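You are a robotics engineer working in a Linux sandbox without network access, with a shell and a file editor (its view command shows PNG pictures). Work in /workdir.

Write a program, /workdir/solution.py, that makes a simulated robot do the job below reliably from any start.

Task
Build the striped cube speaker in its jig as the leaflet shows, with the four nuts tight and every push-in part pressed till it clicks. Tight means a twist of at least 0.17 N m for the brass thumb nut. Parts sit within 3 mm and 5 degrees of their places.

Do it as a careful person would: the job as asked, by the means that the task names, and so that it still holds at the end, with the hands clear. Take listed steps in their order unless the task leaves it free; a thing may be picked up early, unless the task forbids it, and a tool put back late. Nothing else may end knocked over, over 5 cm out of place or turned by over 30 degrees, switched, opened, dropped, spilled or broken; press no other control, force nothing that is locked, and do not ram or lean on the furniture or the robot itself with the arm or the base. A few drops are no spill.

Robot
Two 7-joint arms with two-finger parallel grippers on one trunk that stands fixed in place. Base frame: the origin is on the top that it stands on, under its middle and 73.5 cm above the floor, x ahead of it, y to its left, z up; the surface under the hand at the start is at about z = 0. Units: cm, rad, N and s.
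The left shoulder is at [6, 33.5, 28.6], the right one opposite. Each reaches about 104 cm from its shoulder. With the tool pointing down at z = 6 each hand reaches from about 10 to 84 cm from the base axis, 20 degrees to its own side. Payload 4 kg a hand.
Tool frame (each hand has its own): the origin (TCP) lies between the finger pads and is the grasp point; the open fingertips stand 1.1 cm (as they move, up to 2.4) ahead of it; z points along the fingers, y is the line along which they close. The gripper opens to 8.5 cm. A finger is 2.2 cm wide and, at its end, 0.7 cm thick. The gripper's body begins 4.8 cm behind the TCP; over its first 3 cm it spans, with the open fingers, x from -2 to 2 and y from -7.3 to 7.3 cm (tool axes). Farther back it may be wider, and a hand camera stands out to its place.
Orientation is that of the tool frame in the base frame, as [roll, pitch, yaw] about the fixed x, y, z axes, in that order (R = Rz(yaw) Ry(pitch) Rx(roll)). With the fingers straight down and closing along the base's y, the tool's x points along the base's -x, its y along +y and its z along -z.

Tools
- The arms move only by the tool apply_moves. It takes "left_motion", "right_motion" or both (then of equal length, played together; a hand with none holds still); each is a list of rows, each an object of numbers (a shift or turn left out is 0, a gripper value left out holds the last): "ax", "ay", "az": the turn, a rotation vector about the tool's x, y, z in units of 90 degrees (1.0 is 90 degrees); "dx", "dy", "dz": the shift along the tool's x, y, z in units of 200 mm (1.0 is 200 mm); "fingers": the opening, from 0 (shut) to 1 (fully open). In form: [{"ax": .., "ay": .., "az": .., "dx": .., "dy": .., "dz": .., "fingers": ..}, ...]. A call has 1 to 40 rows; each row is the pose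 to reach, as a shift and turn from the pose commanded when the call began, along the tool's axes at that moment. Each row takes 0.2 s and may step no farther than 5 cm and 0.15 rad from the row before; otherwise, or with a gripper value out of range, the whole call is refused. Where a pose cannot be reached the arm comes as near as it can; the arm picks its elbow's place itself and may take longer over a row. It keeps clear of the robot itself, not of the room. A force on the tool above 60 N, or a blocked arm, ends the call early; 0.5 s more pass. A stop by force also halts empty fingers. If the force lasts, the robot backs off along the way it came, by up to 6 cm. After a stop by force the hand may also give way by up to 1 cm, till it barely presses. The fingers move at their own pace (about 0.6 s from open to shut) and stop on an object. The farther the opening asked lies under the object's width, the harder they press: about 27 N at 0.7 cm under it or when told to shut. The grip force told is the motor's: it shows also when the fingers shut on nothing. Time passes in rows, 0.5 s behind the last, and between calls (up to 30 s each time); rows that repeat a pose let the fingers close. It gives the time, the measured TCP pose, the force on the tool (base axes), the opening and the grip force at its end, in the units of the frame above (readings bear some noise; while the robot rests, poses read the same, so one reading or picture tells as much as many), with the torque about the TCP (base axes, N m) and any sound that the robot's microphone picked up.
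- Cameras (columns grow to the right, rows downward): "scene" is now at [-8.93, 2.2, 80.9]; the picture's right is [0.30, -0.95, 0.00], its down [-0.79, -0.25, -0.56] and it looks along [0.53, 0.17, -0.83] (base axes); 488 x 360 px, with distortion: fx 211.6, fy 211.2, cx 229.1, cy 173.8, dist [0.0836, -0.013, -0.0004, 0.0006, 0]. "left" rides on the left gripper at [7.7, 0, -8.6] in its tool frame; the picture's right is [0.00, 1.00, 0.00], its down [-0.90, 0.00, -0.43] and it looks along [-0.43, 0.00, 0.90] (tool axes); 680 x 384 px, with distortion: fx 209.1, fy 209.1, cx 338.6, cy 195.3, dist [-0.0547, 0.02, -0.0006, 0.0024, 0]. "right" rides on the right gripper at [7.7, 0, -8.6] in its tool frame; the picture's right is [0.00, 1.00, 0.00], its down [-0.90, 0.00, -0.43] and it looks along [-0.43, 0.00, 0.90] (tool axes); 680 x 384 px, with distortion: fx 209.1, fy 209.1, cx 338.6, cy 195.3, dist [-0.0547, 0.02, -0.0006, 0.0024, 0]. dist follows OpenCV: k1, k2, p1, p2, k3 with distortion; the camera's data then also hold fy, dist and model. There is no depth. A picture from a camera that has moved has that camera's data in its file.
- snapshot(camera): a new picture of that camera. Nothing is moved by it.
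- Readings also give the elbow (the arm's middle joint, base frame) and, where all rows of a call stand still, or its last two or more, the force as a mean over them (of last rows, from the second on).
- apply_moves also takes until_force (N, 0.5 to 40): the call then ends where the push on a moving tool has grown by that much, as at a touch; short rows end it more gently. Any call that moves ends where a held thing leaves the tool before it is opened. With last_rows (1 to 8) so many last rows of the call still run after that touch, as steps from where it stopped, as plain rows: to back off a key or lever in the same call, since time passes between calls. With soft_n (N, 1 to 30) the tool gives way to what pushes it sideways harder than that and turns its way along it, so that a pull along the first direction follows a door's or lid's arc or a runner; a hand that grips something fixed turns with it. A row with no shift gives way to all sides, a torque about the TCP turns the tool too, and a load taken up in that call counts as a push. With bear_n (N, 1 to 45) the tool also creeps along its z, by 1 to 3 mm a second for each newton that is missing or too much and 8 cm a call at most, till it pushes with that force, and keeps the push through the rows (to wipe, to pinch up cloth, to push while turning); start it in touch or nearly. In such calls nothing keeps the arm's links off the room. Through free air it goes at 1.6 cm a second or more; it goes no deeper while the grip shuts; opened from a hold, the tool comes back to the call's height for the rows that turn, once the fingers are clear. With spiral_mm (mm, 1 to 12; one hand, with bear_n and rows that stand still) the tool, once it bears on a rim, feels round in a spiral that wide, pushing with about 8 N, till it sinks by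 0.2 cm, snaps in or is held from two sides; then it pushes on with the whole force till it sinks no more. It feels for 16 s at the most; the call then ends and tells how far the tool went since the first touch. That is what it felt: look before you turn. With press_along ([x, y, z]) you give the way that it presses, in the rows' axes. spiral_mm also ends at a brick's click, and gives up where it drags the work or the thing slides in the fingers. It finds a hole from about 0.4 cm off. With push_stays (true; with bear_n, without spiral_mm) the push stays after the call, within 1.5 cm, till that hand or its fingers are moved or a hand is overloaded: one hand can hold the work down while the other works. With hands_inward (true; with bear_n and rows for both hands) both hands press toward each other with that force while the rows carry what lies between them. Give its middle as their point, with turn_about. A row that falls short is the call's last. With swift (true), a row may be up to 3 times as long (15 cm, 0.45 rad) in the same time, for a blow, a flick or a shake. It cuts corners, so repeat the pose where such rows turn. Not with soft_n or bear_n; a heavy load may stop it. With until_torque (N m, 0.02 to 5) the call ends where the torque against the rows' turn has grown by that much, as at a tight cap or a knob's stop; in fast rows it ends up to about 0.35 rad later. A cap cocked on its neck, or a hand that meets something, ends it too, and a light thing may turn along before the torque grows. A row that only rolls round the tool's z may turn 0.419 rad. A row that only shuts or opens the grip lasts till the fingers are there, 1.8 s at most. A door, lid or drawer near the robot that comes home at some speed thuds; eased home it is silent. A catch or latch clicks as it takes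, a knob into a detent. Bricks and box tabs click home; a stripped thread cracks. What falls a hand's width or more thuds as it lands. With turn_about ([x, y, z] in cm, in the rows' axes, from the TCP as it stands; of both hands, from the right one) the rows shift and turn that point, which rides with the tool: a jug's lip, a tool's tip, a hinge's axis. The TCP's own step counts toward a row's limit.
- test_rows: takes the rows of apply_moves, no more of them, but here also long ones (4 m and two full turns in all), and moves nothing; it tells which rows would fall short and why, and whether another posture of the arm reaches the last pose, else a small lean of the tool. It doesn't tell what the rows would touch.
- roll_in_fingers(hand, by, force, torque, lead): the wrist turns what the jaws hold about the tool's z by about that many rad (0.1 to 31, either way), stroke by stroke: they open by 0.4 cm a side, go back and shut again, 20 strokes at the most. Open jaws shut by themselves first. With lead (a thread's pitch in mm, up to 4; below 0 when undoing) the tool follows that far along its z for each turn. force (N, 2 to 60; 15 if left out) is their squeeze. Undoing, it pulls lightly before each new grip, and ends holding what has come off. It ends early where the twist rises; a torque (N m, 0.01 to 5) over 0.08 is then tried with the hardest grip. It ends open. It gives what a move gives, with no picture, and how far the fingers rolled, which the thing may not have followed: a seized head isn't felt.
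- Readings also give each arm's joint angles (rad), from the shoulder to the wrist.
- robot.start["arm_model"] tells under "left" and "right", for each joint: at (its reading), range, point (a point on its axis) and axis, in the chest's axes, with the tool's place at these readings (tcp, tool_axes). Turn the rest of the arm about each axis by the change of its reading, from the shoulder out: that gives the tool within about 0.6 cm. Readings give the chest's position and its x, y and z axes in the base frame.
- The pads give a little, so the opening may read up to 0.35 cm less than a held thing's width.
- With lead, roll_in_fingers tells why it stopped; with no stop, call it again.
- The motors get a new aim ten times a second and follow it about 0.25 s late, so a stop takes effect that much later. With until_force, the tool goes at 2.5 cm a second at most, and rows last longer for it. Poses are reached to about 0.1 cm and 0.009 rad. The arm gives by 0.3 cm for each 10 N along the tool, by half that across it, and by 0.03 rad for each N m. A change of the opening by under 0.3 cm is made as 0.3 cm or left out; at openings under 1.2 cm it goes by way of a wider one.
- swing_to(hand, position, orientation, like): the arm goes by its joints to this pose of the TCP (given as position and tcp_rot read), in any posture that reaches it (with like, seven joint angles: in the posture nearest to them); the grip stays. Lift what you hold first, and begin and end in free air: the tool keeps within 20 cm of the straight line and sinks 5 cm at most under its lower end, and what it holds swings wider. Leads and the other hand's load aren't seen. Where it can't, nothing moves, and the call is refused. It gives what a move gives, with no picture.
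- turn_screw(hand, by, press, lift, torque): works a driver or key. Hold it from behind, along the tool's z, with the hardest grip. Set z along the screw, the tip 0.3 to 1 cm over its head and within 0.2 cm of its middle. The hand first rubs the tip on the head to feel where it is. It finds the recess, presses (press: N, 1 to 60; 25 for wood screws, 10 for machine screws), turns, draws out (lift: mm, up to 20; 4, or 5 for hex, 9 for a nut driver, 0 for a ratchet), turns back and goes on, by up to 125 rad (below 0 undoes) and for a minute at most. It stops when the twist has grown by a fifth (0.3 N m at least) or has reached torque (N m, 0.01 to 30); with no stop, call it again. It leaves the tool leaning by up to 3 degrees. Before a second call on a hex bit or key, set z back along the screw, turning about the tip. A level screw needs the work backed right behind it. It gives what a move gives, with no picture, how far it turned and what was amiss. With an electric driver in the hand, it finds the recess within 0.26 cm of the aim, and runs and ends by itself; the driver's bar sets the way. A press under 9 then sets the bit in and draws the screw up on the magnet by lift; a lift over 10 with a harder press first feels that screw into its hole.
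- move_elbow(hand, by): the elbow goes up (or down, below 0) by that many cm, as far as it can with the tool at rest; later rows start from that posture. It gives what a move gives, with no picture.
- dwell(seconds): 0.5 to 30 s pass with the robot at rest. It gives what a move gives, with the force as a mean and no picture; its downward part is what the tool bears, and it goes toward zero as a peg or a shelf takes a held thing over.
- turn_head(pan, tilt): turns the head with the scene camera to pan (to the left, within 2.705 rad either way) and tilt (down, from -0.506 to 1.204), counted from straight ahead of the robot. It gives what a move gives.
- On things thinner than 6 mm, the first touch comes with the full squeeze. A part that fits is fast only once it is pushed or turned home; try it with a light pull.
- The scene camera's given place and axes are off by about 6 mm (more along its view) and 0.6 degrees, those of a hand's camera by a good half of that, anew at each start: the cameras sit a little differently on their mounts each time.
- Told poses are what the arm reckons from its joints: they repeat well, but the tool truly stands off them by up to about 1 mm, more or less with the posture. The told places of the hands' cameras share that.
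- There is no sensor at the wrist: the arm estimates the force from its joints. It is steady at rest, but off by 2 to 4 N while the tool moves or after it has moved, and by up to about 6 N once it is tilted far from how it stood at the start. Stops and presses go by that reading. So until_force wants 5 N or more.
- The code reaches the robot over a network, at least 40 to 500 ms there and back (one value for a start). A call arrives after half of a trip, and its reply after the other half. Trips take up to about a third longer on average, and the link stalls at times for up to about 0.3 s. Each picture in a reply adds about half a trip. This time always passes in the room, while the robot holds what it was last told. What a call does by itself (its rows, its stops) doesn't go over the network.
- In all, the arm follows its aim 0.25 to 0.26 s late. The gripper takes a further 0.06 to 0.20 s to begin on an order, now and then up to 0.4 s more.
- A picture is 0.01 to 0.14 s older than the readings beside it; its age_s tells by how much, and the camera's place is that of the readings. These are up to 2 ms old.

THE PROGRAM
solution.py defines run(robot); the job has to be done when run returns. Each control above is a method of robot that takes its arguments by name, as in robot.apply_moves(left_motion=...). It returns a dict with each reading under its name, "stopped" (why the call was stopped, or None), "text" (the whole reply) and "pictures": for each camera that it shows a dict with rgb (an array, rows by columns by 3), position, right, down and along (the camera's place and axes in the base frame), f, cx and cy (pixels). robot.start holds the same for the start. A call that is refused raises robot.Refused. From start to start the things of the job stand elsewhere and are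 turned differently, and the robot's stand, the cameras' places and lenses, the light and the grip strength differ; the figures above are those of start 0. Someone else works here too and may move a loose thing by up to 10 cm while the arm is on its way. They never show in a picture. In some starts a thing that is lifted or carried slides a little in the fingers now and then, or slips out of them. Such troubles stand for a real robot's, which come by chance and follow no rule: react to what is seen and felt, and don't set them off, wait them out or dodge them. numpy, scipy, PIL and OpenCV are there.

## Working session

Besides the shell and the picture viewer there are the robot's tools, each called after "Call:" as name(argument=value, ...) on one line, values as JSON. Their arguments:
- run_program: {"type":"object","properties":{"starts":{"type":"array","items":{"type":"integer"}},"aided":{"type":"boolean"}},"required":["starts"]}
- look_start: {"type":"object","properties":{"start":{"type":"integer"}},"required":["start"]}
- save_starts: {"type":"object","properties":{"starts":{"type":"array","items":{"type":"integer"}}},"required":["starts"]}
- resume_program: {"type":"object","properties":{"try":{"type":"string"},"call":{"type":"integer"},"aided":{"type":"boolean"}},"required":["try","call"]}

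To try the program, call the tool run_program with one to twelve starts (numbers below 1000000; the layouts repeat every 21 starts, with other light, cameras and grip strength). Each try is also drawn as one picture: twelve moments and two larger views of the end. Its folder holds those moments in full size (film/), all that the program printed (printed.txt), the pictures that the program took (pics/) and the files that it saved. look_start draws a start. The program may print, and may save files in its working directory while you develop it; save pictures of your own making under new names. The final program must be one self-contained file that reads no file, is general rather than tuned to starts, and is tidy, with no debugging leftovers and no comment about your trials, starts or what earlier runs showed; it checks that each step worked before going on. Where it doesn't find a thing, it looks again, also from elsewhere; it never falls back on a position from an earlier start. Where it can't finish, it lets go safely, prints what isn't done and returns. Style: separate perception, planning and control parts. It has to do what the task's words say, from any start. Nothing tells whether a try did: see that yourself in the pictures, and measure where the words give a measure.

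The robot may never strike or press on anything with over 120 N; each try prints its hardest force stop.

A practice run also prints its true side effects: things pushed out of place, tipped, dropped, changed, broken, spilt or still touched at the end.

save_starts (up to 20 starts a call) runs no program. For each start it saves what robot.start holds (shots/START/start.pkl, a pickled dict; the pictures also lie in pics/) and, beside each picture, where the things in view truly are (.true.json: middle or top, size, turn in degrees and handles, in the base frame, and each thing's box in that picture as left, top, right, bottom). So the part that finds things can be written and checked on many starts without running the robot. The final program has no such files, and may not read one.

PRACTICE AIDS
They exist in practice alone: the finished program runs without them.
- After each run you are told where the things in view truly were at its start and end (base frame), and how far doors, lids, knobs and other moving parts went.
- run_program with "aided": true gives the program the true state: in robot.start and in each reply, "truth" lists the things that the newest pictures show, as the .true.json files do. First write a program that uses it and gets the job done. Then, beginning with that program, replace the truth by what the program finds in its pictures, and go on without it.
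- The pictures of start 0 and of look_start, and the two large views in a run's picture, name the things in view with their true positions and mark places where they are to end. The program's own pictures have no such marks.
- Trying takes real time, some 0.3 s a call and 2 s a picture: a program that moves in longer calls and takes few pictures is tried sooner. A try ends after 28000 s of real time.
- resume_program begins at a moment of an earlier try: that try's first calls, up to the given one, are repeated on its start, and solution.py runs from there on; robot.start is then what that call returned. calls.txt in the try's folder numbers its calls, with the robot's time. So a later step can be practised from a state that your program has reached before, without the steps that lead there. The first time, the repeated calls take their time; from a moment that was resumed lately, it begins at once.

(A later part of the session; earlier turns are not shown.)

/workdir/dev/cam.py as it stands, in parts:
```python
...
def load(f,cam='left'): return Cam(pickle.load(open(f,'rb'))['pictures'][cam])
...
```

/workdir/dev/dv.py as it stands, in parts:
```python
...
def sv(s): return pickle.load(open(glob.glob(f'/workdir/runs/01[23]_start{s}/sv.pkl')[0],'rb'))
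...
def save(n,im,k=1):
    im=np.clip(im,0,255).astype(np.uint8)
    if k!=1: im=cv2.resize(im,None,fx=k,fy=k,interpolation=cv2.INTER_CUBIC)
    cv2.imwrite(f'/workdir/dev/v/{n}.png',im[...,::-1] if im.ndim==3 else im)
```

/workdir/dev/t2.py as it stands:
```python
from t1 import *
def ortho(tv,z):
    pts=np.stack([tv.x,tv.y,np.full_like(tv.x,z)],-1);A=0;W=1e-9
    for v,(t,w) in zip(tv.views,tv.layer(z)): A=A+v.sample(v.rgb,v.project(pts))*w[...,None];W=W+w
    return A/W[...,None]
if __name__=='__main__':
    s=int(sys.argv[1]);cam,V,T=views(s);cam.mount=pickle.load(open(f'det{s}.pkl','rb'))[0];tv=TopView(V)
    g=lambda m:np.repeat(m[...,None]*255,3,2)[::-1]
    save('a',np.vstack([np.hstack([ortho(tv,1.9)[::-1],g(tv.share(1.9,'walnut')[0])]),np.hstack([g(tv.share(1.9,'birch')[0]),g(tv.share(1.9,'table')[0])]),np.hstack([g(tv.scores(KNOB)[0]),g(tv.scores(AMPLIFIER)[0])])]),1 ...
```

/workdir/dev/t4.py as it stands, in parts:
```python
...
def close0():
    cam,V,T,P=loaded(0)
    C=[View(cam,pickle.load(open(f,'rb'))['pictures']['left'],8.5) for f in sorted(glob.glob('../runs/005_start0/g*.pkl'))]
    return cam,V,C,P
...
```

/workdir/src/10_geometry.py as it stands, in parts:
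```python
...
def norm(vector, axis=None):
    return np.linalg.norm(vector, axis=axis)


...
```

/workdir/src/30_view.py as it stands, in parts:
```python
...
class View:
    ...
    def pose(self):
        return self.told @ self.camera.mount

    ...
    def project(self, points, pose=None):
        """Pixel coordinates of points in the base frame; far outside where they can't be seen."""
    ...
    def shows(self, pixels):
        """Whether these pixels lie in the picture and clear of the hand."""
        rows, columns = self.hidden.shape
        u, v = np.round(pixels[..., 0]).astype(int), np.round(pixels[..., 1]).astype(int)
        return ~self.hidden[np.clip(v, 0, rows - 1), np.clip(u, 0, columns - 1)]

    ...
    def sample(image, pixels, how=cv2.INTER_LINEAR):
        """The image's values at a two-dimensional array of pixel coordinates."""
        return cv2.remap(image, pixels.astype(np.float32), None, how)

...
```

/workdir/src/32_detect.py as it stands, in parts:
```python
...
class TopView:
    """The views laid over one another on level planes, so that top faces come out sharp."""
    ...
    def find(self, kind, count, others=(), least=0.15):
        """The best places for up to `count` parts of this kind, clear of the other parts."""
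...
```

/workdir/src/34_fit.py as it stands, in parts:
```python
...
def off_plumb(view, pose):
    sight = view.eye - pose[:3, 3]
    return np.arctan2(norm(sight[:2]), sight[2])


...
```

```bash
cd /workdir && cat dev/dv.py dev/t1.py dev/t3.py dev/t4.py dev/sv.py
```

```text
import glob,pickle,sys,time
for f in sorted(glob.glob('/workdir/src/*.py')): exec(compile(open(f).read(),f,'exec'))
np.set_printoptions(suppress=True,linewidth=200,precision=2)
def sv(s): return pickle.load(open(glob.glob(f'/workdir/runs/01[23]_start{s}/sv.pkl')[0],'rb'))
def views(s):
    S=sv(s);cam=Camera();T={}
    for v in S:
        for t in v['truth']: T[(t['name'],tuple(t['centre']))]=t
    return cam,[View(cam,v['pic'],v['w']) for v in S[:10]],list(T.values())
def save(n,im,k=1):
    im=np.clip(im,0,255).astype(np.uint8)
    if k!=1: im=cv2.resize(im,None,fx=k,fy=k,interpolation=cv2.INTER_CUBIC)
    cv2.imwrite(f'/workdir/dev/v/{n}.png',im[...,::-1] if im.ndim==3 else im)
from dv import *
NM={'birch ring':'birch ring','walnut ring':'walnut ring','driver board':'birch driver board','front plate':'walnut front plate','battery':'battery pack','amplifier':'amplifier module','port tube':'port tube','felt damper':'felt damper','cone driver':'white cone driver','thumb nut':'brass thumb nut','tweeter':'copper dome tweeter'}
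def err(p,T):
    c=[t for t in T if t['name']==NM.get(p.kind.name)]
    if not c: return None
    return min((p.pose[:2,3]-t['centre'][:2] for t in c),key=norm)
def draw(v,parts,k=2):
    im=cv2.resize(v.rgb,None,fx=k,fy=k,interpolation=cv2.INTER_CUBIC).clip(0,255).astype(np.uint8)
    for p in parts:
        for u in visible_edges(v,p.kind.edges,p.pose)[1]: cv2.circle(im,tuple(int(round(((a+.5)*k-.5)*16)) for a in u),12,(255,0,255),-1,cv2.LINE_AA,4)
    return im
if __name__=='__main__':
  for s in map(int,sys.argv[1:]):
    t0=time.time();cam,V,T=views(s);tv=TopView(V);P=[]
    for k in list(KIT)[:5]: P+=tv.find(k,KIT[k],P)
    fit_poses(P,V,reaches=(8,6,4,3),mount_slack=LOOSE_MOUNT)
    for p in P: refine_lying(p,V)
    fit_poses(P,V,reaches=(2,1.5),mount_slack=LOOSE_MOUNT)
    print(s,len(P),'jig',P[0].pose[:2,3],round(yaw_of(P[0].pose),3),'front',round(yaw_of(P[-1].pose),2),'minsc',round(min(p.score for p in P),2),'agree',round(min(agreement(p.kind.edges,p.pose,V) for p in P),2),'err',round(max(norm(err(p,T)) for p in P[1:]),2),end=' | ')
    tv=TopView(V);o=[]
    for k in list(KIT)[5:]:
        f=recognise(tv,k,KIT[k],P);P+=f
        e=[err(p,T) for p in f]
        o.append(f"{k.name[:4]} {min([p.score for p in f]+[1]):.2f}"+(' MISS' if len(f)<KIT[k] else ' BAD' if e[0] is not None and max(map(norm,e))>.25 else ''))
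    print(*o,round(time.time()-t0),flush=True)
    pickle.dump((cam.mount,[(p.kind.name,p.pose) for p in P]),open(f'det{s}.pkl','wb'))
from t2 import *
KN={k.name:k for k in KIT}
def loaded(s):
    cam,V,T=views(s);m,P=pickle.load(open(f'det{s}.pkl','rb'));cam.mount=m
    return cam,V,T,[Part(KN[n],p) for n,p in P]
if __name__=='__main__':
    o=[]
    for s in (0,1,3,9,12,13,16,19):
        cam,V,T,P=loaded(s);tv=TopView(V);b=tv.find(BUTTON,1,[],0.0)[0]
        a=np.array([v.sample(v.tone,v.project(apply(b.pose,[[0,0,1.7]]))[None])[0,0] for v in V if off_plumb(v,b.pose)<.8 and v.shows(v.project(apply(b.pose,[[0,0,1.7]])))[0]])
        print(s,b.pose[:2,3],round(b.score,2),a.min(0),a.max(0))
    for s in (10,14,17):
        cam,V,T,P=loaded(s);tv=TopView(V);im=ortho(tv,1.8)
        for p in P: cv2.circle(im,(int((p.pose[0,3]-4)/CELL),int((p.pose[1,3]+2)/CELL)),2,(255,0,255),-1)
        o.append(im[::-1,:400])
    save('a',np.hstack(o))
from t3 import *
def crop(v,p,k=6,h=26,dots=True):
    c=v.project(apply(p.pose,[[0,0,p.kind.height*.6]]))[0];d=norm(v.eye-p.pose[:3,3]);k=min(9,100/(max(p.kind.radius,p.kind.height/2)*1.25*209/d))
    M=np.array([[k,0,110-c[0]*k],[0,k,110-c[1]*k]]);im=cv2.warpAffine(v.rgb,M,(220,220),flags=cv2.INTER_CUBIC).clip(0,255).astype(np.uint8)
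    if dots:
        for u in visible_edges(v,p.kind.edges,p.pose)[1]: cv2.circle(im,tuple(int(round(a*16)) for a in M@[*u,1]),16,(255,0,255) if p.kind.name!='button' else (0,255,255),-1,cv2.LINE_AA,4)
    return im
def close0():
    cam,V,T,P=loaded(0)
    C=[View(cam,pickle.load(open(f,'rb'))['pictures']['left'],8.5) for f in sorted(glob.glob('../runs/005_start0/g*.pkl'))]
    return cam,V,C,P
if __name__=='__main__':
    cam,V,C,P=close0();rows=[]
    for n in sys.argv[1:]:
        p=[p for p in P if p.kind.name.startswith(n)][0]
        c=[v for v in C if v.shows(v.project(apply(p.pose,circle(p.kind.radius,p.kind.height)[:,:3]))).all() and off_plumb(v,p.pose)<.9]
        c.sort(key=lambda v:norm(v.eye-p.pose[:3,3]));c=c[:3]
        r=[]
        for v in c:
            q=Part(p.kind,p.pose.copy());a=refine_lying(q,[v],.3);print(n,round(norm(v.eye-p.pose[:3,3])),(q.pose-p.pose)[:2,3],round(a,2),end=' | ');r+=[crop(v,q,dots=False),crop(v,q)]
        print();rows.append(np.hstack(r+[np.zeros((220,220*(6-len(r)),3),np.uint8)]))
    save('a',np.vstack(rows))
import numpy as np, pickle
from scipy.spatial.transform import Rotation
pi=np.pi
DOWN=np.diag([-1.,1.,-1.])
def rotvec(v): return Rotation.from_rotvec(v).as_matrix()
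def orient(yaw,lean=(0,0)): return rotvec([lean[1],-lean[0],0])@rotvec([0,0,yaw])@DOWN
def split(R):
    z=R[:,2];s=np.hypot(z[0],z[1]);lean=z[:2]*(np.arctan2(s,-z[2])/s if s>1e-9 else 1)
    M=rotvec([lean[1],-lean[0],0]).T@R@DOWN
    return np.arctan2(M[1,0],M[0,0]),lean
class Arm:
    def __init__(s,robot,side):
        s.r=robot;s.side=side;s.last=robot.start
        s.sh=np.array(robot.start['arm_model'][side]['point'][1])+robot.start['chest position']
    @property
    def p(s): return np.array(s.last[s.side+'_position'])
    @property
    def R(s): return Rotation.from_euler('xyz',s.last[s.side+'_tcp_rot']).as_matrix()
    def like(s,p,R):
        w=p-31*R[:,2]-s.sh;az=np.arctan2(w[1],w[0]);D=np.clip(np.linalg.norm(w),24.5,73.3)
        e=np.arccos((D*D-42.08**2-31.43**2)/(2*42.08*31.43))
        q2=np.arctan2(np.hypot(w[0],w[1]),w[2])-np.arctan2(31.43*np.sin(e),42.08+31.43*np.cos(e))
        pitch=np.arctan2(R[:2,2]@[np.cos(az),np.sin(az)],R[2,2])%(2*pi)
        j7=(az-split(R)[0])%(2*pi)-pi
        return [-az if s.side=='left' else az,q2,0,e,0,pitch-q2-e,j7]
    def swing(s,p,R):
        p=np.array(p,float)
        s.last=s.r.swing_to(hand=s.side,position=p.tolist(),orientation=Rotation.from_matrix(R).as_euler('xyz').tolist(),like=[float(v) for v in s.like(p,R)])
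    def coords(s,p,R):
        yaw,lean=split(R);w=p-31*R[:,2]-s.sh;az=np.arctan2(w[1],w[0])
        return np.array([np.hypot(w[0],w[1]),az,p[2],az-(az-yaw)%(2*pi),*lean])
    def pose(s,c):
        R=orient(c[3],c[4:]);p=s.sh+c[0]*np.array([np.cos(c[1]),np.sin(c[1]),0])+31*R[:,2];p[2]=c[2];return p,R
    def go(s,p,R,f=None):
        a=s.coords(s.p,s.R);b=s.coords(np.array(p,float),R)
        d=max(np.linalg.norm(np.array(p)-s.p)/3.0,np.linalg.norm((b-a)[3:])/.092)
        n=int(np.ceil(d))+1;t=np.arange(1,n+1)/n;t=t*t*(3-2*t)
        P=[s.pose(a+(b-a)*u) for u in t];P.append(P[-1]);p0,R0=s.p,s.R
        while P:
            rows=[]
            for p1,R1 in P[:22]:
                v=np.r_[R0.T@(p1-p0)/20,Rotation.from_matrix(R0.T@R1).as_rotvec()/(pi/2)]
                rows.append(dict(zip(('dx','dy','dz','ax','ay','az'),v.tolist())))
                if f is not None: rows[-1]['fingers']=f
            p0,R0=P[:22][-1];P=P[22:]
            s.last=s.r.apply_moves(**{s.side+'_motion':rows})

def run(robot):
    L=Arm(robot,'left');R=Arm(robot,'right')
    R.go([R.p[0],R.p[1],42],R.R);R.swing([35,-35,42],orient(pi/2))
    V=[(30,24,22,-pi/2,0),(50,24,22,-pi/2,0),(68,22,22,-pi/2,0),(80,20,22,-pi,.5),(62,18,20,-pi,0),(45,26,19,-3*pi/2,0),(42,16,19,-pi,0),(26,20,22,-pi,0),(30,12,22,-pi/2,0),(52,16,19,-.8,0)]
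    out=[]
    for i,(x,y,z,yaw,t) in enumerate(V):
        if i==0: L.swing([x,y,z],orient(yaw))
        else: L.go([x,y,z],orient(yaw,(t,0)))
        r=robot.snapshot(camera='left');out.append(dict(pic=r['pictures']['left'],truth=r.get('truth'),w=L.last['left_opening']))
    r=robot.snapshot(camera='scene');out.append(dict(pic=r['pictures']['scene'],truth=r.get('truth'),w=0))
    pickle.dump(out,open('sv.pkl','wb'))
```

View /workdir/start0/pics/000_scene.png

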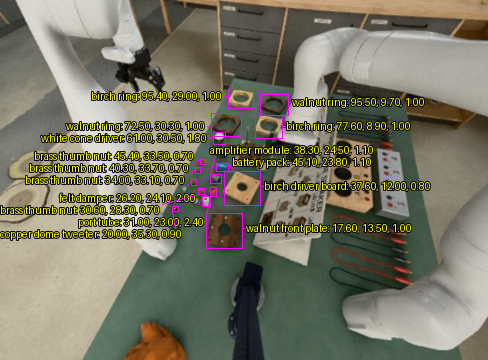

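```bash
cd /workdir && cat dev/t2.py && ls runs/005_start0 runs/006_start0 runs/007_start0 runs/009_start0 runs/010_start0 | tr '\n' ' ' | cut -c1-2500; echo; cat dev/xlib.py | head -80
```

```text
from t1 import *
def ortho(tv,z):
    pts=np.stack([tv.x,tv.y,np.full_like(tv.x,z)],-1);A=0;W=1e-9
    for v,(t,w) in zip(tv.views,tv.layer(z)): A=A+v.sample(v.rgb,v.project(pts))*w[...,None];W=W+w
    return A/W[...,None]
if __name__=='__main__':
    s=int(sys.argv[1]);cam,V,T=views(s);cam.mount=pickle.load(open(f'det{s}.pkl','rb'))[0];tv=TopView(V)
    g=lambda m:np.repeat(m[...,None]*255,3,2)[::-1]
    save('a',np.vstack([np.hstack([ortho(tv,1.9)[::-1],g(tv.share(1.9,'walnut')[0])]),np.hstack([g(tv.share(1.9,'birch')[0]),g(tv.share(1.9,'table')[0])]),np.hstack([g(tv.scores(KNOB)[0]),g(tv.scores(AMPLIFIER)[0])])]),1.3)
runs/005_start0: calls.txt closed.pkl film film.png g0.pkl g1.pkl g10.pkl g11.pkl g12.pkl g13.pkl g14.pkl g15.pkl g16.pkl g17.pkl g18.pkl g19.pkl g2.pkl g20.pkl g21.pkl g22.pkl g23.pkl g3.pkl g4.pkl g5.pkl g6.pkl g7.pkl g8.pkl g9.pkl p0.pkl p1.pkl p2.pkl p3.pkl pics printed.txt solution.py  runs/006_start0: amp_after.pkl bat_after.pkl calls.txt felt_after.pkl film film.png pics port_after.pkl printed.txt s000_amp_pre.pkl s001_amp_pre.pkl s002_amp_held.pkl s003_amp_hover.pkl s004_amp_hover.pkl s005_amp_hover.pkl s006_amp_in.pkl s007_bat_pre.pkl s008_bat_held.pkl s009_bat_hover.pkl s010_bat_hover.pkl s011_bat_hover.pkl s012_bat_in.pkl s013_port_pre.pkl s014_port_pre.pkl s015_port_held.pkl s016_port_hover.pkl s017_port_hover.pkl s018_port_hover.pkl s019_port_in.pkl s020_felt_pre.pkl s021_felt_pre.pkl s022_felt_held.pkl s023_felt_hover.pkl s024_felt_hover.pkl s025_felt_in.pkl solution.py  runs/007_start0: a.pkl calls.txt film film.png pics printed.txt r1_after.pkl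 r2_after.pkl s000_r1_pre.pkl s001_r1_pre.pkl s002_r1_held.pkl s003_r1_hover.pkl s004_r1_hover.pkl s005_r1_hover.pkl s006_r1_on.pkl s007_r1_down.pkl s008_r2_pre.pkl s009_r2_held.pkl s010_r2_hover.pkl s011_r2_hover.pkl s012_r2_hover.pkl s013_r2_on.pkl s014_r2_down.pkl solution.py  runs/009_start0: b_after.pkl calls.txt film film.png pics printed.txt r2_after.pkl r3_after.pkl r4_after.pkl s000_r2_pre.pkl s001_r2_pre.pkl s002_r2_held.pkl s003_r2_hover.pkl s004_r2_hover.pkl s005_r2_on.pkl s006_r2_down.pkl s007_f3_far.pkl s008_f3_near.pkl s009_f3_pre.pkl s010_f3_held.pkl s011_r3_pre.pkl s012_r3_held.pkl s013_r3_hover.pkl s014_r3_on.pkl s015_r3_down.pkl s016_f4_far.pkl s017_f4_near.pkl s018_f4_pre.pkl s019_f4_held.pkl s020_r4_pre.pkl s021_r4_pre.pkl s022_r4_held.pkl s023_r4_hover.pkl s024_r4_on.pkl s025_r4_down.pkl s026_b_pre.pkl s027_b_held.pkl s028_b_hover.pkl s029_b_hover.pkl s030_b_hover.pkl s031_b_on.pkl s032_b_down.pkl s033_drv_pre.pkl s034_drv_pre.pkl s035_drv_held.pkl s036_drv_hover.pkl s037_drv_down.pkl solution.py t.pkl  runs/010_start0: calls.txt drv_after.pkl f_after.pkl film film.png n1_roll0.pkl n1_roll1.pkl n1_roll2.pkl pics printed.txt s000_f_pre.pkl s001_f_pre.pkl s002_f_held.pkl s003_f_hover.pkl s004_f_on.pkl s005_f_down.pkl s006_n1_pre.pkl s007_n1_pre.pkl s008_n1_held.pkl s009_n1_hover.pkl s010_n1_hover.pkl s011_n1_hover.pkl s012_n1_on.pkl solution.py t.pkl 

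import numpy as np, cv2, pickle, time
from scipy.spatial.transform import Rotation as Rot

def rpy(r): return Rot.from_euler('xyz', r).as_matrix()
def Rz(a): return Rot.from_euler('z', a).as_matrix()
DOWN = np.array([[-1.,0,0],[0,1,0],[0,0,-1]])
def down(yaw, tilt=0.0):
    return Rz(yaw) @ DOWN @ Rot.from_euler('y', tilt).as_matrix()
CAM = np.array([7.7,0,-8.6])
class Kin:
    def __init__(s,start,name):
        m=start['arm_model'][name]; s.at=np.array(m['at']); s.lim=np.array(m['range'])
        c=np.array(start['chest position']); s.pt=np.array(m['point'])+c; s.ax=np.array(m['axis']); s.ax/=np.linalg.norm(s.ax,axis=1)[:,None]
        s.tcp=np.array(m['tcp'])+c; s.R0=Rot.from_matrix(np.array(m['tool_axes']).T).as_matrix(); s.name=name
    def fk(s,q):
        R=np.eye(3);t=np.zeros(3);P=[];A=[]
        Rs=Rot.from_rotvec(s.ax*(q-s.at)[:,None]).as_matrix()
        for i in range(7):
            P.append(R@s.pt[i]+t);A.append(R@s.ax[i])
            t=t+R@(s.pt[i]-Rs[i]@s.pt[i]);R=R@Rs[i]
        return R@s.tcp+t,R@s.R0,np.array(P),np.array(A)
    def ik(s,p,R,q0=None):
        p=np.array(p,float)
        if q0 is None:
            w=p-31*R[:,2]-s.pt[1]; az=np.arctan2(w[1],w[0]); D=np.clip(np.linalg.norm(w),24.5,73.3)
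            e=np.arccos((D*D-42.08**2-31.43**2)/(2*42.08*31.43))
            q2=np.arctan2(np.hypot(w[0],w[1]),w[2])-np.arctan2(31.43*np.sin(e),42.08+31.43*np.cos(e))
            out=np.array([np.cos(az),np.sin(az),0]); pitch=np.arctan2(R[:,2]@out,R[2,2])%(2*np.pi)
            q=np.array([-az if s.name=='left' else az,q2,0,e,0,pitch-q2-e,0])
            _,R1,_,A=s.fk(q); q[6]=Rot.from_matrix(R@R1.T).as_rotvec()@A[6]
        else: q=np.array(q0,float)
        for it in range(40):
            p1,R1,P,A=s.fk(q)
            e=np.r_[p-p1,30*Rot.from_matrix(R@R1.T).as_rotvec()]
            if np.abs(e).max()<0.01: break
            J=np.vstack([np.cross(A,p1-P).T,30*A.T]); J[:,2]=0
            dq=J.T@np.linalg.solve(J@J.T+0.5*np.eye(6),e); dq*=min(1,0.3/np.abs(dq).max())
            q=np.clip(q+dq,s.lim[:,0],s.lim[:,1])
        return q,np.abs(e).max()
class H:
    def __init__(s, robot, name):
        s.r=robot; s.n=name; s.last=robot.start; s.k=Kin(robot.start,name)
    @property
    def p(s): return np.array(s.last[s.n+'_position'],float)
    @property
    def R(s): return rpy(s.last[s.n+'_tcp_rot'])
    @property
    def q(s): return np.array(s.last[s.n+'_joint angles'],float)
    def rows(s, p, R, f=None, step=4.0, ang=0.13, hold=0):
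        d=s.R.T@(np.array(p,float)-s.p); w=Rot.from_matrix(s.R.T@R).as_rotvec()
        n=max(1,int(np.ceil(max(np.linalg.norm(d)/step,np.linalg.norm(w)/ang))))
        out=[]
        for i in list(range(1,n+1))+[n]*hold:
            t=i/n
            r=dict(dx=d[0]*t/20,dy=d[1]*t/20,dz=d[2]*t/20,ax=w[0]*t/(np.pi/2),ay=w[1]*t/(np.pi/2),az=w[2]*t/(np.pi/2))
            r={k:float(v) for k,v in r.items()}
            if f is not None: r['fingers']=float(f)
            out.append(r)
        return out
    def log(s,tag,p):
        l=s.last;n=s.n
        print(tag,np.round(p,2),'->',s.p,l[n+'_tcp_rot'],l['stopped'],l[n+'_joint angles'],'F',l[n+'_contact_force'],'w',l[n+'_opening'],l[n+'_grasp_force'],l['time'])
    def go(s,p,R=None,f=None,step=4.0,hold=0,**kw):
        R=s.R if R is None else R
        s.last=s.r.apply_moves(**{s.n+'_motion':s.rows(p,R,f,step,hold=hold)},**kw)
        s.log('go',p); return s.last
    def swing(s,p,R):
        q,e=s.k.ik(p,R); print('ik',q.round(2),round(e,2))
        try: s.last=s.r.swing_to(hand=s.n,position=[float(v) for v in p],orientation=[float(v) for v in Rot.from_matrix(R).as_euler('xyz')],like=[float(v) for v in q])
        except s.r.Refused as x: print('REFUSED',x); return False
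        s.log('swing',p); return True
    def snap(s,name,cam=None):
        r=s.r.snapshot(camera=cam or s.n)
        pickle.dump(r,open(name+'.pkl','wb'))
        return r
```

```bash
cd /workdir/dev && cat > t5.py <<'EOF'
# radial profile picture: for a round part, average (over azimuth and views) the edge strength on circles (r,z)
from t4 import *
cam,V,C,P=close0();o=[]
for n in sys.argv[1:]:
    ps=[p for p in P if p.kind.name.startswith(n)]
    if not ps: ps=[TopView(V).find(BUTTON,1,[],0.0)[0]]
    R=ps[0].kind.radius;H=ps[0].kind.height
    rs=np.arange(max(0.2,R-1.2),R+.31,.02);zs=np.arange(-.2,H+.6,.04)
    out=[]
    for mode in ('near','far'):
      M=np.zeros((len(zs),len(rs)));N=M*0+1e-9
      for p in ps:
        for v in C+V:
            if norm(v.eye-p.pose[:3,3])>24 or off_plumb(v,p.pose)>1.0: continue
            d=v.eye[:2]-p.pose[:2,3];a0=np.arctan2(d[1],d[0])+(0 if mode=='near' else PI)
            for a in a0+np.linspace(-1.3,1.3,15):
                rr,zz=np.meshgrid(rs,zs);u=np.array([np.cos(a),np.sin(a)])
                pts=np.stack([p.pose[0,3]+rr*u[0],p.pose[1,3]+rr*u[1],zz],-1)
                px=v.project(pts);t=v.project(pts+.01*np.array([-u[1],u[0],0]))-px;nn=t[...,::-1]*(1,-1)/norm(t,-1)[...,None]
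                s=norm(v.sample(v.rgb,px+.5*nn,cv2.INTER_CUBIC)-v.sample(v.rgb,px-.5*nn,cv2.INTER_CUBIC),-1);w=v.shows(px)
                M+=w*s/(s+30);N+=w
      M/=N
      import scipy.ndimage as nd
      pk=np.argwhere((M==nd.maximum_filter(M,size=(9,7)))&(M>.25))
      print(n,mode,[(round(float(rs[j]),2),round(float(zs[i]),2),round(float(M[i,j]),2)) for i,j in sorted(pk,key=lambda ij:-M[tuple(ij)])[:6]])
      out.append(cv2.resize(M[::-1]/M.max()*255,(150,240)))
    o.append(np.hstack(out))
save('a',np.hstack(o))
EOF
python t5.py button thumb knob tweeter grille port felt cone
```

```text
button near [(0.74, 1.32, 0.62), (0.8, 0.08, 0.59), (0.2, 2.28, 0.35), (1.06, -0.2, 0.27)]
button far [(0.74, 1.32, 0.63), (0.2, 0.08, 0.38), (0.86, -0.2, 0.31)]
thumb near [(0.3, 1.36, 0.78), (1.16, 1.48, 0.71), (0.78, 1.96, 0.45), (1.12, 0.4, 0.44), (0.6, 1.08, 0.39), (0.72, 1.2, 0.39)]
thumb far [(0.3, 1.36, 0.78), (1.14, 1.44, 0.68), (0.62, 1.4, 0.56), (0.74, 1.48, 0.55), (0.84, 0.68, 0.4), (0.72, 0.8, 0.39)]
knob near [(0.92, 1.64, 0.73), (0.44, -0.12, 0.33), (1.02, 0.12, 0.28), (1.06, 0.44, 0.25)]
knob far [(0.94, 1.64, 0.77), (1.24, -0.12, 0.26)]
tweeter near [(0.78, 1.36, 0.59), (0.5, 0.96, 0.53), (0.2, 0.96, 0.51), (0.94, 0.04, 0.5), (0.22, 0.64, 0.5), (0.2, 1.72, 0.46)]
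tweeter far [(0.3, 1.96, 0.75), (0.6, 1.6, 0.74), (0.2, 0.28, 0.46), (1.04, 0.36, 0.45), (0.2, 1.04, 0.45), (1.06, -0.16, 0.37)]
grille near [(2.84, 1.24, 0.58), (2.6, 1.44, 0.38), (2.72, -0.2, 0.38), (2.12, 0.24, 0.34), (1.62, 1.32, 0.31), (1.68, 0.68, 0.3)]
grille far [(2.98, 0.92, 0.45), (2.66, 1.28, 0.43), (2.56, 1.44, 0.43), (2.36, 1.76, 0.41), (2.82, 1.36, 0.4), (2.8, -0.2, 0.29)]
port near [(0.76, 4.84, 0.75), (1.0, 0.16, 0.43), (1.08, 3.24, 0.29), (1.08, 2.8, 0.28), (1.08, 1.8, 0.27), (1.08, 1.44, 0.27)]
port far [(0.82, 4.8, 0.7), (1.0, 4.8, 0.64), (1.14, 3.36, 0.34), (1.16, 3.64, 0.33), (1.14, 1.36, 0.29), (1.16, 2.48, 0.28)]
felt near [(0.48, 4.12, 0.82), (1.4, 4.08, 0.72), (1.4, 0.12, 0.42), (0.2, 1.4, 0.33), (0.22, 2.64, 0.29), (0.68, 2.44, 0.28)]
felt far [(0.48, 4.08, 0.82), (1.38, 4.12, 0.75), (0.2, 3.48, 0.37), (0.44, 3.24, 0.36), (0.36, 3.32, 0.36), (0.2, 2.96, 0.35)]
cone near [(2.32, 3.52, 0.83), (2.78, 3.6, 0.57), (1.82, 1.36, 0.48), (2.8, 2.88, 0.43), (1.86, 0.28, 0.4), (1.68, 0.0, 0.39)]
cone far [(2.3, 3.52, 0.86), (2.78, 3.64, 0.58), (1.82, 4.12, 0.57), (2.02, 3.48, 0.54), (1.9, 3.24, 0.52), (3.1, 2.84, 0.44)]/workdir/dev/t5.py:19: RuntimeWarning: invalid value encountered in divide
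  px=v.project(pts);t=v.project(pts+.01*np.array([-u[1],u[0],0]))-px;nn=t[...,::-1]*(1,-1)/norm(t,-1)[...,None]
```

```bash
cd /workdir/dev && cp v/a.png v/b.png; sed -i "s/p=\[p for p in P if p.kind.name.startswith(n)\]\[0\]/p=([p for p in P if p.kind.name.startswith(n)]+TopView(V).find(BUTTON,1,[],0.0))[0]/" t4.py && python t4.py button thumb knob tweeter grille
```

```text
button 21 [0.   0.21] 0.56 | button 23 [-0.38  0.07] 0.78 | button 23 [ 0.09 -0.38] 0.63 | 
thumb 14 [-0.   -0.01] 0.75 | thumb 18 [ 0.   -0.05] 0.39 | thumb 18 [ 0.03 -0.02] 0.46 | 
knob 12 [-0.03 -0.09] 0.9 | knob 18 [-0.   -0.01] 0.94 | knob 22 [-0.1  -0.02] 0.86 | 
tweeter 18 [-0.04 -0.04] 0.66 | tweeter 22 [ 0.03 -0.03] 0.68 | tweeter 25 [-0.07 -0.02] 0.74 | 
grille 19 [0.   0.11] 0.7 | grille 20 [ 0.12 -0.03] 0.66 | grille 23 [-0.05 -0.07] 0.48 | 
```

View /workdir/dev/v/a.png

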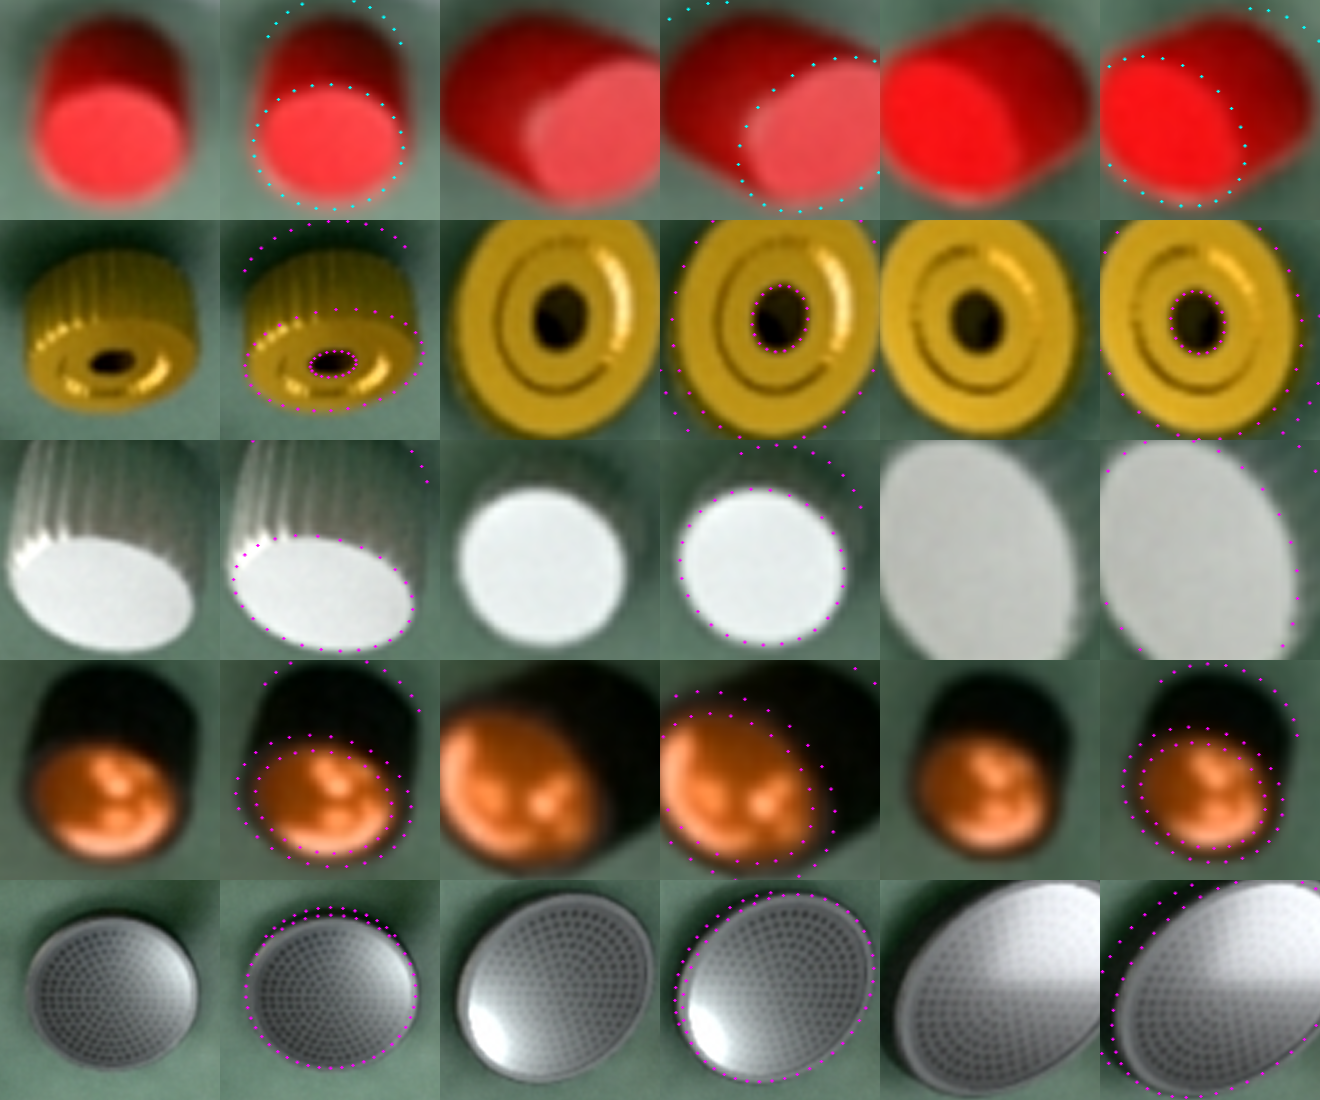

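```bash
cd /workdir/dev && cat > t6.py <<'EOF'
from dv import *
seen={}
for s in range(20):
    for v in sv(s):
        for t in v['truth']:
            seen.setdefault(t['name'],t)
for f in glob.glob('../runs/0*/*.pkl'):
    if 'sv.pkl' in f: continue
    try: r=pickle.load(open(f,'rb'))
    except: continue
    if isinstance(r,dict):
        for t in r.get('truth') or []: seen.setdefault(t['name'],t)
for k,t in seen.items(): print({a:b for a,b in t.items() if a not in('box','boxes')})
EOF
python t6.py | cut -c1-260; cat ../runs/006_start0/solution.py | tail -60
```

```text
{'name': 'felt damper', 'centre': [26.2, 24.1, 2.0], 'size': [2.7, 2.7, 4.0], 'yaw': -178.0, 'tilt': 0, 'foot_top_z': [0.0, 4.0]}
{'name': 'birch ring', 'centre': [95.4, 29.0, 1.0], 'size': [12.0, 12.0, 1.9], 'yaw': 178.0, 'tilt': 0, 'foot_top_z': [0.0, 1.9]}
{'name': 'walnut ring', 'centre': [72.5, 30.3, 1.0], 'size': [12.0, 12.0, 1.9], 'yaw': 172.0, 'tilt': 0, 'foot_top_z': [0.0, 1.9]}
{'name': 'birch driver board', 'centre': [37.6, 12.0, 0.8], 'size': [12.0, 12.0, 1.6], 'yaw': 170.0, 'tilt': 0, 'foot_top_z': [0.0, 1.6]}
{'name': 'white cone driver', 'centre': [61.0, 30.5, 1.8], 'size': [5.6, 5.6, 3.6], 'yaw': 176.0, 'tilt': 0, 'foot_top_z': [0.0, 3.6]}
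{'name': 'walnut front plate', 'centre': [17.6, 13.5, 1.0], 'size': [12.0, 12.0, 2.0], 'yaw': -171.0, 'tilt': 0, 'foot_top_z': [0.0, 2.0]}
{'name': 'battery pack', 'centre': [45.1, 23.8, 1.1], 'size': [1.8, 5.0, 2.2], 'yaw': -175.0, 'tilt': 0, 'foot_top_z': [0.0, 2.2]}
{'name': 'amplifier module', 'centre': [38.3, 24.5, 1.1], 'size': [2.0, 4.4, 2.2], 'yaw': 168.0, 'tilt': 0, 'foot_top_z': [0.0, 2.2]}
{'name': 'port tube', 'centre': [31.0, 23.0, 2.4], 'size': [2.0, 2.0, 4.8], 'yaw': 175.0, 'tilt': 0, 'foot_top_z': [0.0, 4.8]}
{'name': 'brass thumb nut', 'centre': [45.4, 33.5, 0.7], 'size': [2.4, 2.4, 1.4], 'yaw': 152.0, 'tilt': 0, 'foot_top_z': [0.0, 1.4]}
{'name': 'copper dome tweeter', 'centre': [20.0, 35.3, 0.9], 'size': [1.9, 1.9, 1.8], 'yaw': -158.0, 'tilt': 0, 'foot_top_z': [0.0, 1.8]}
{'name': 'aluminium knob', 'centre': [29.3, 35.3, 0.8], 'size': [2.0, 2.0, 1.6], 'yaw': 173.0, 'tilt': 0, 'foot_top_z': [0.0, 1.6]}
            if f is not None: r['fingers']=float(f)
            out.append(r)
        return out
    def log(s,tag,p):
        l=s.last;n=s.n
        print(tag,np.round(p,2),'->',s.p,l[n+'_tcp_rot'],l['stopped'],l[n+'_joint angles'],'F',l[n+'_contact_force'],'w',l[n+'_opening'],l[n+'_grasp_force'],l['time'])
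    def go(s,p,R=None,f=None,step=4.0,hold=0,**kw):
        R=s.R if R is None else R
        s.last=s.r.apply_moves(**{s.n+'_motion':s.rows(p,R,f,step,hold=hold)},**kw)
        s.log('go',p); return s.last
    def swing(s,p,R):
        q,e=s.k.ik(p,R); print('ik',q.round(2),round(e,2))
        try: s.last=s.r.swing_to(hand=s.n,position=[float(v) for v in p],orientation=[float(v) for v in Rot.from_matrix(R).as_euler('xyz')],like=[float(v) for v in q])
        except s.r.Refused as x: print('REFUSED',x); return False
        s.log('swing',p); return True
    def snap(s,name,cam=None):
        r=s.r.snapshot(camera=cam or s.n)
        pickle.dump(r,open(name+'.pkl','wb'))
        return r
pi=np.pi
MR=np.array([[0,1,0],[-.9024,0,-.4308],[-.4308,0,.9024]]);MP=np.array([7.69,0,-8.69])
def tip(w): return np.sqrt(5.715**2-(w/2-.5)**2)-3.21
cnt=[0]
def true_pose(L,tag):
    r=L.snap(f's{cnt[0]:03d}_{tag}');cnt[0]+=1;c=r['pictures']['left'];R=np.array([c['right'],c['down'],c['along']]).T@MR
    R=Rot.from_matrix(R).as_matrix();return c['position']-R@MP,R
def exact(L,p,R,tag,n=2):
    p=np.array(p,float);L.go(p,R)
    for i in range(n):
        pt,Rt=true_pose(L,tag);print('  err',(pt-p).round(2),(Rot.from_matrix(Rt@R.T).as_rotvec()*1000).round(1))
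        if np.linalg.norm((pt-p)[:2])<.04 or i==n-1: break
        L.go(L.p+p-pt,R@Rt.T@L.R)
def extra(r):
    print('   >>',{k:v for k,v in r.items() if not any(k.startswith(a) for a in('right','chest','head','left_j','left_e','pictures','truth','text','left_tcp'))})
    print('   >>',[l for l in r['text'].split('\n') if l.split(':')[0] not in r])
def truth(r,name):
    print('   truth',[(t['centre'],t['yaw'],t['tilt']) for t in r.get('truth',[]) if name in t['name']] if not isinstance(r.get('truth'),dict) else r['truth'])
def grip(L,w):
    L.last=L.r.apply_moves(left_motion=[dict(fingers=w/8.5)]);L.log('grip',[w]); 
def pick(L,x,y,yaw,w,ztip,tag,op=1.4,up=16):
    R=down(yaw);L.go([x,y,max(up,10)],R,f=min(1,(w+op)/8.5));exact(L,[x,y,ztip+tip(w)],R,tag+'_pre');grip(L,0);extra(L.last);true_pose(L,tag+'_held');L.go([x,y,up]);
def press(L,**kw):
    L.last=L.r.apply_moves(left_motion=[{}]*kw.pop('n',5),**kw);L.log('press',[0]);extra(L.last)
def run(robot):
    L=H(robot,'left'); Rr=H(robot,'right')
    Rr.go([37,-1.8,42]); Rr.swing([35,-35,42],down(pi/2))
    L.swing([45,25,25],down(-pi/2))
    J=np.array([57.0,12.03])
    def put(dx,dy,z,w,tag,name,yaw=-pi/2,**kw):
        x,y=J+[dx,dy];R=down(yaw);L.go([x,y,18],R);exact(L,[x,y,z+tip(w)],R,tag+'_hover',3);press(L,**kw);true_pose(L,tag+'_in');grip(L,w+.8);L.go([x,y,18]);truth(L.snap(tag+'_after'),name)
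    pick(L,38.3,24.5,-pi/2-np.radians(12),2.0,1.0,'amp',up=18)
    put(-2.6,0,1.6+1.0+.3,2.0,'amp','ampl',bear_n=20,spiral_mm=3)
    pick(L,45.08,23.83,-pi/2+.087,1.8,1.0,'bat',up=18)
    put(2.6,0,1.6+1.0+.3,1.8,'bat','batt',bear_n=20,spiral_mm=3)
    L.go([40,24,18])
    pick(L,31.05,22.97,-pi,2.0,3.0,'port',up=20)
    put(0,-2.6,1.6+3.0+.3,2.0,'port','port',bear_n=20,spiral_mm=3)
    L.go([40,24,20])
    pick(L,26.23,24.09,-pi,2.7,2.2,'felt',up=20)
    put(0,2.3,3.2+2.2+.3,2.7,'felt','felt',bear_n=10,spiral_mm=3)
```

```bash
cd /workdir/dev && cat > t7.py <<'EOF'
from dv import *
F=['006_start0/s005_amp_hover','006_start0/s011_bat_hover','006_start0/s018_port_hover','006_start0/s024_felt_hover','007_start0/s005_r1_hover','009_start0/s030_b_hover','009_start0/s036_drv_hover','010_start0/s011_n1_hover']
ims=[pickle.load(open(f'../runs/{f}.pkl','rb'))['pictures']['left']['rgb'][:,100:580] for f in F]
save('a',np.vstack([np.hstack(ims[:4]),np.hstack(ims[4:])]).astype(float))
EOF
python t7.py
```

```text
(no output)
```

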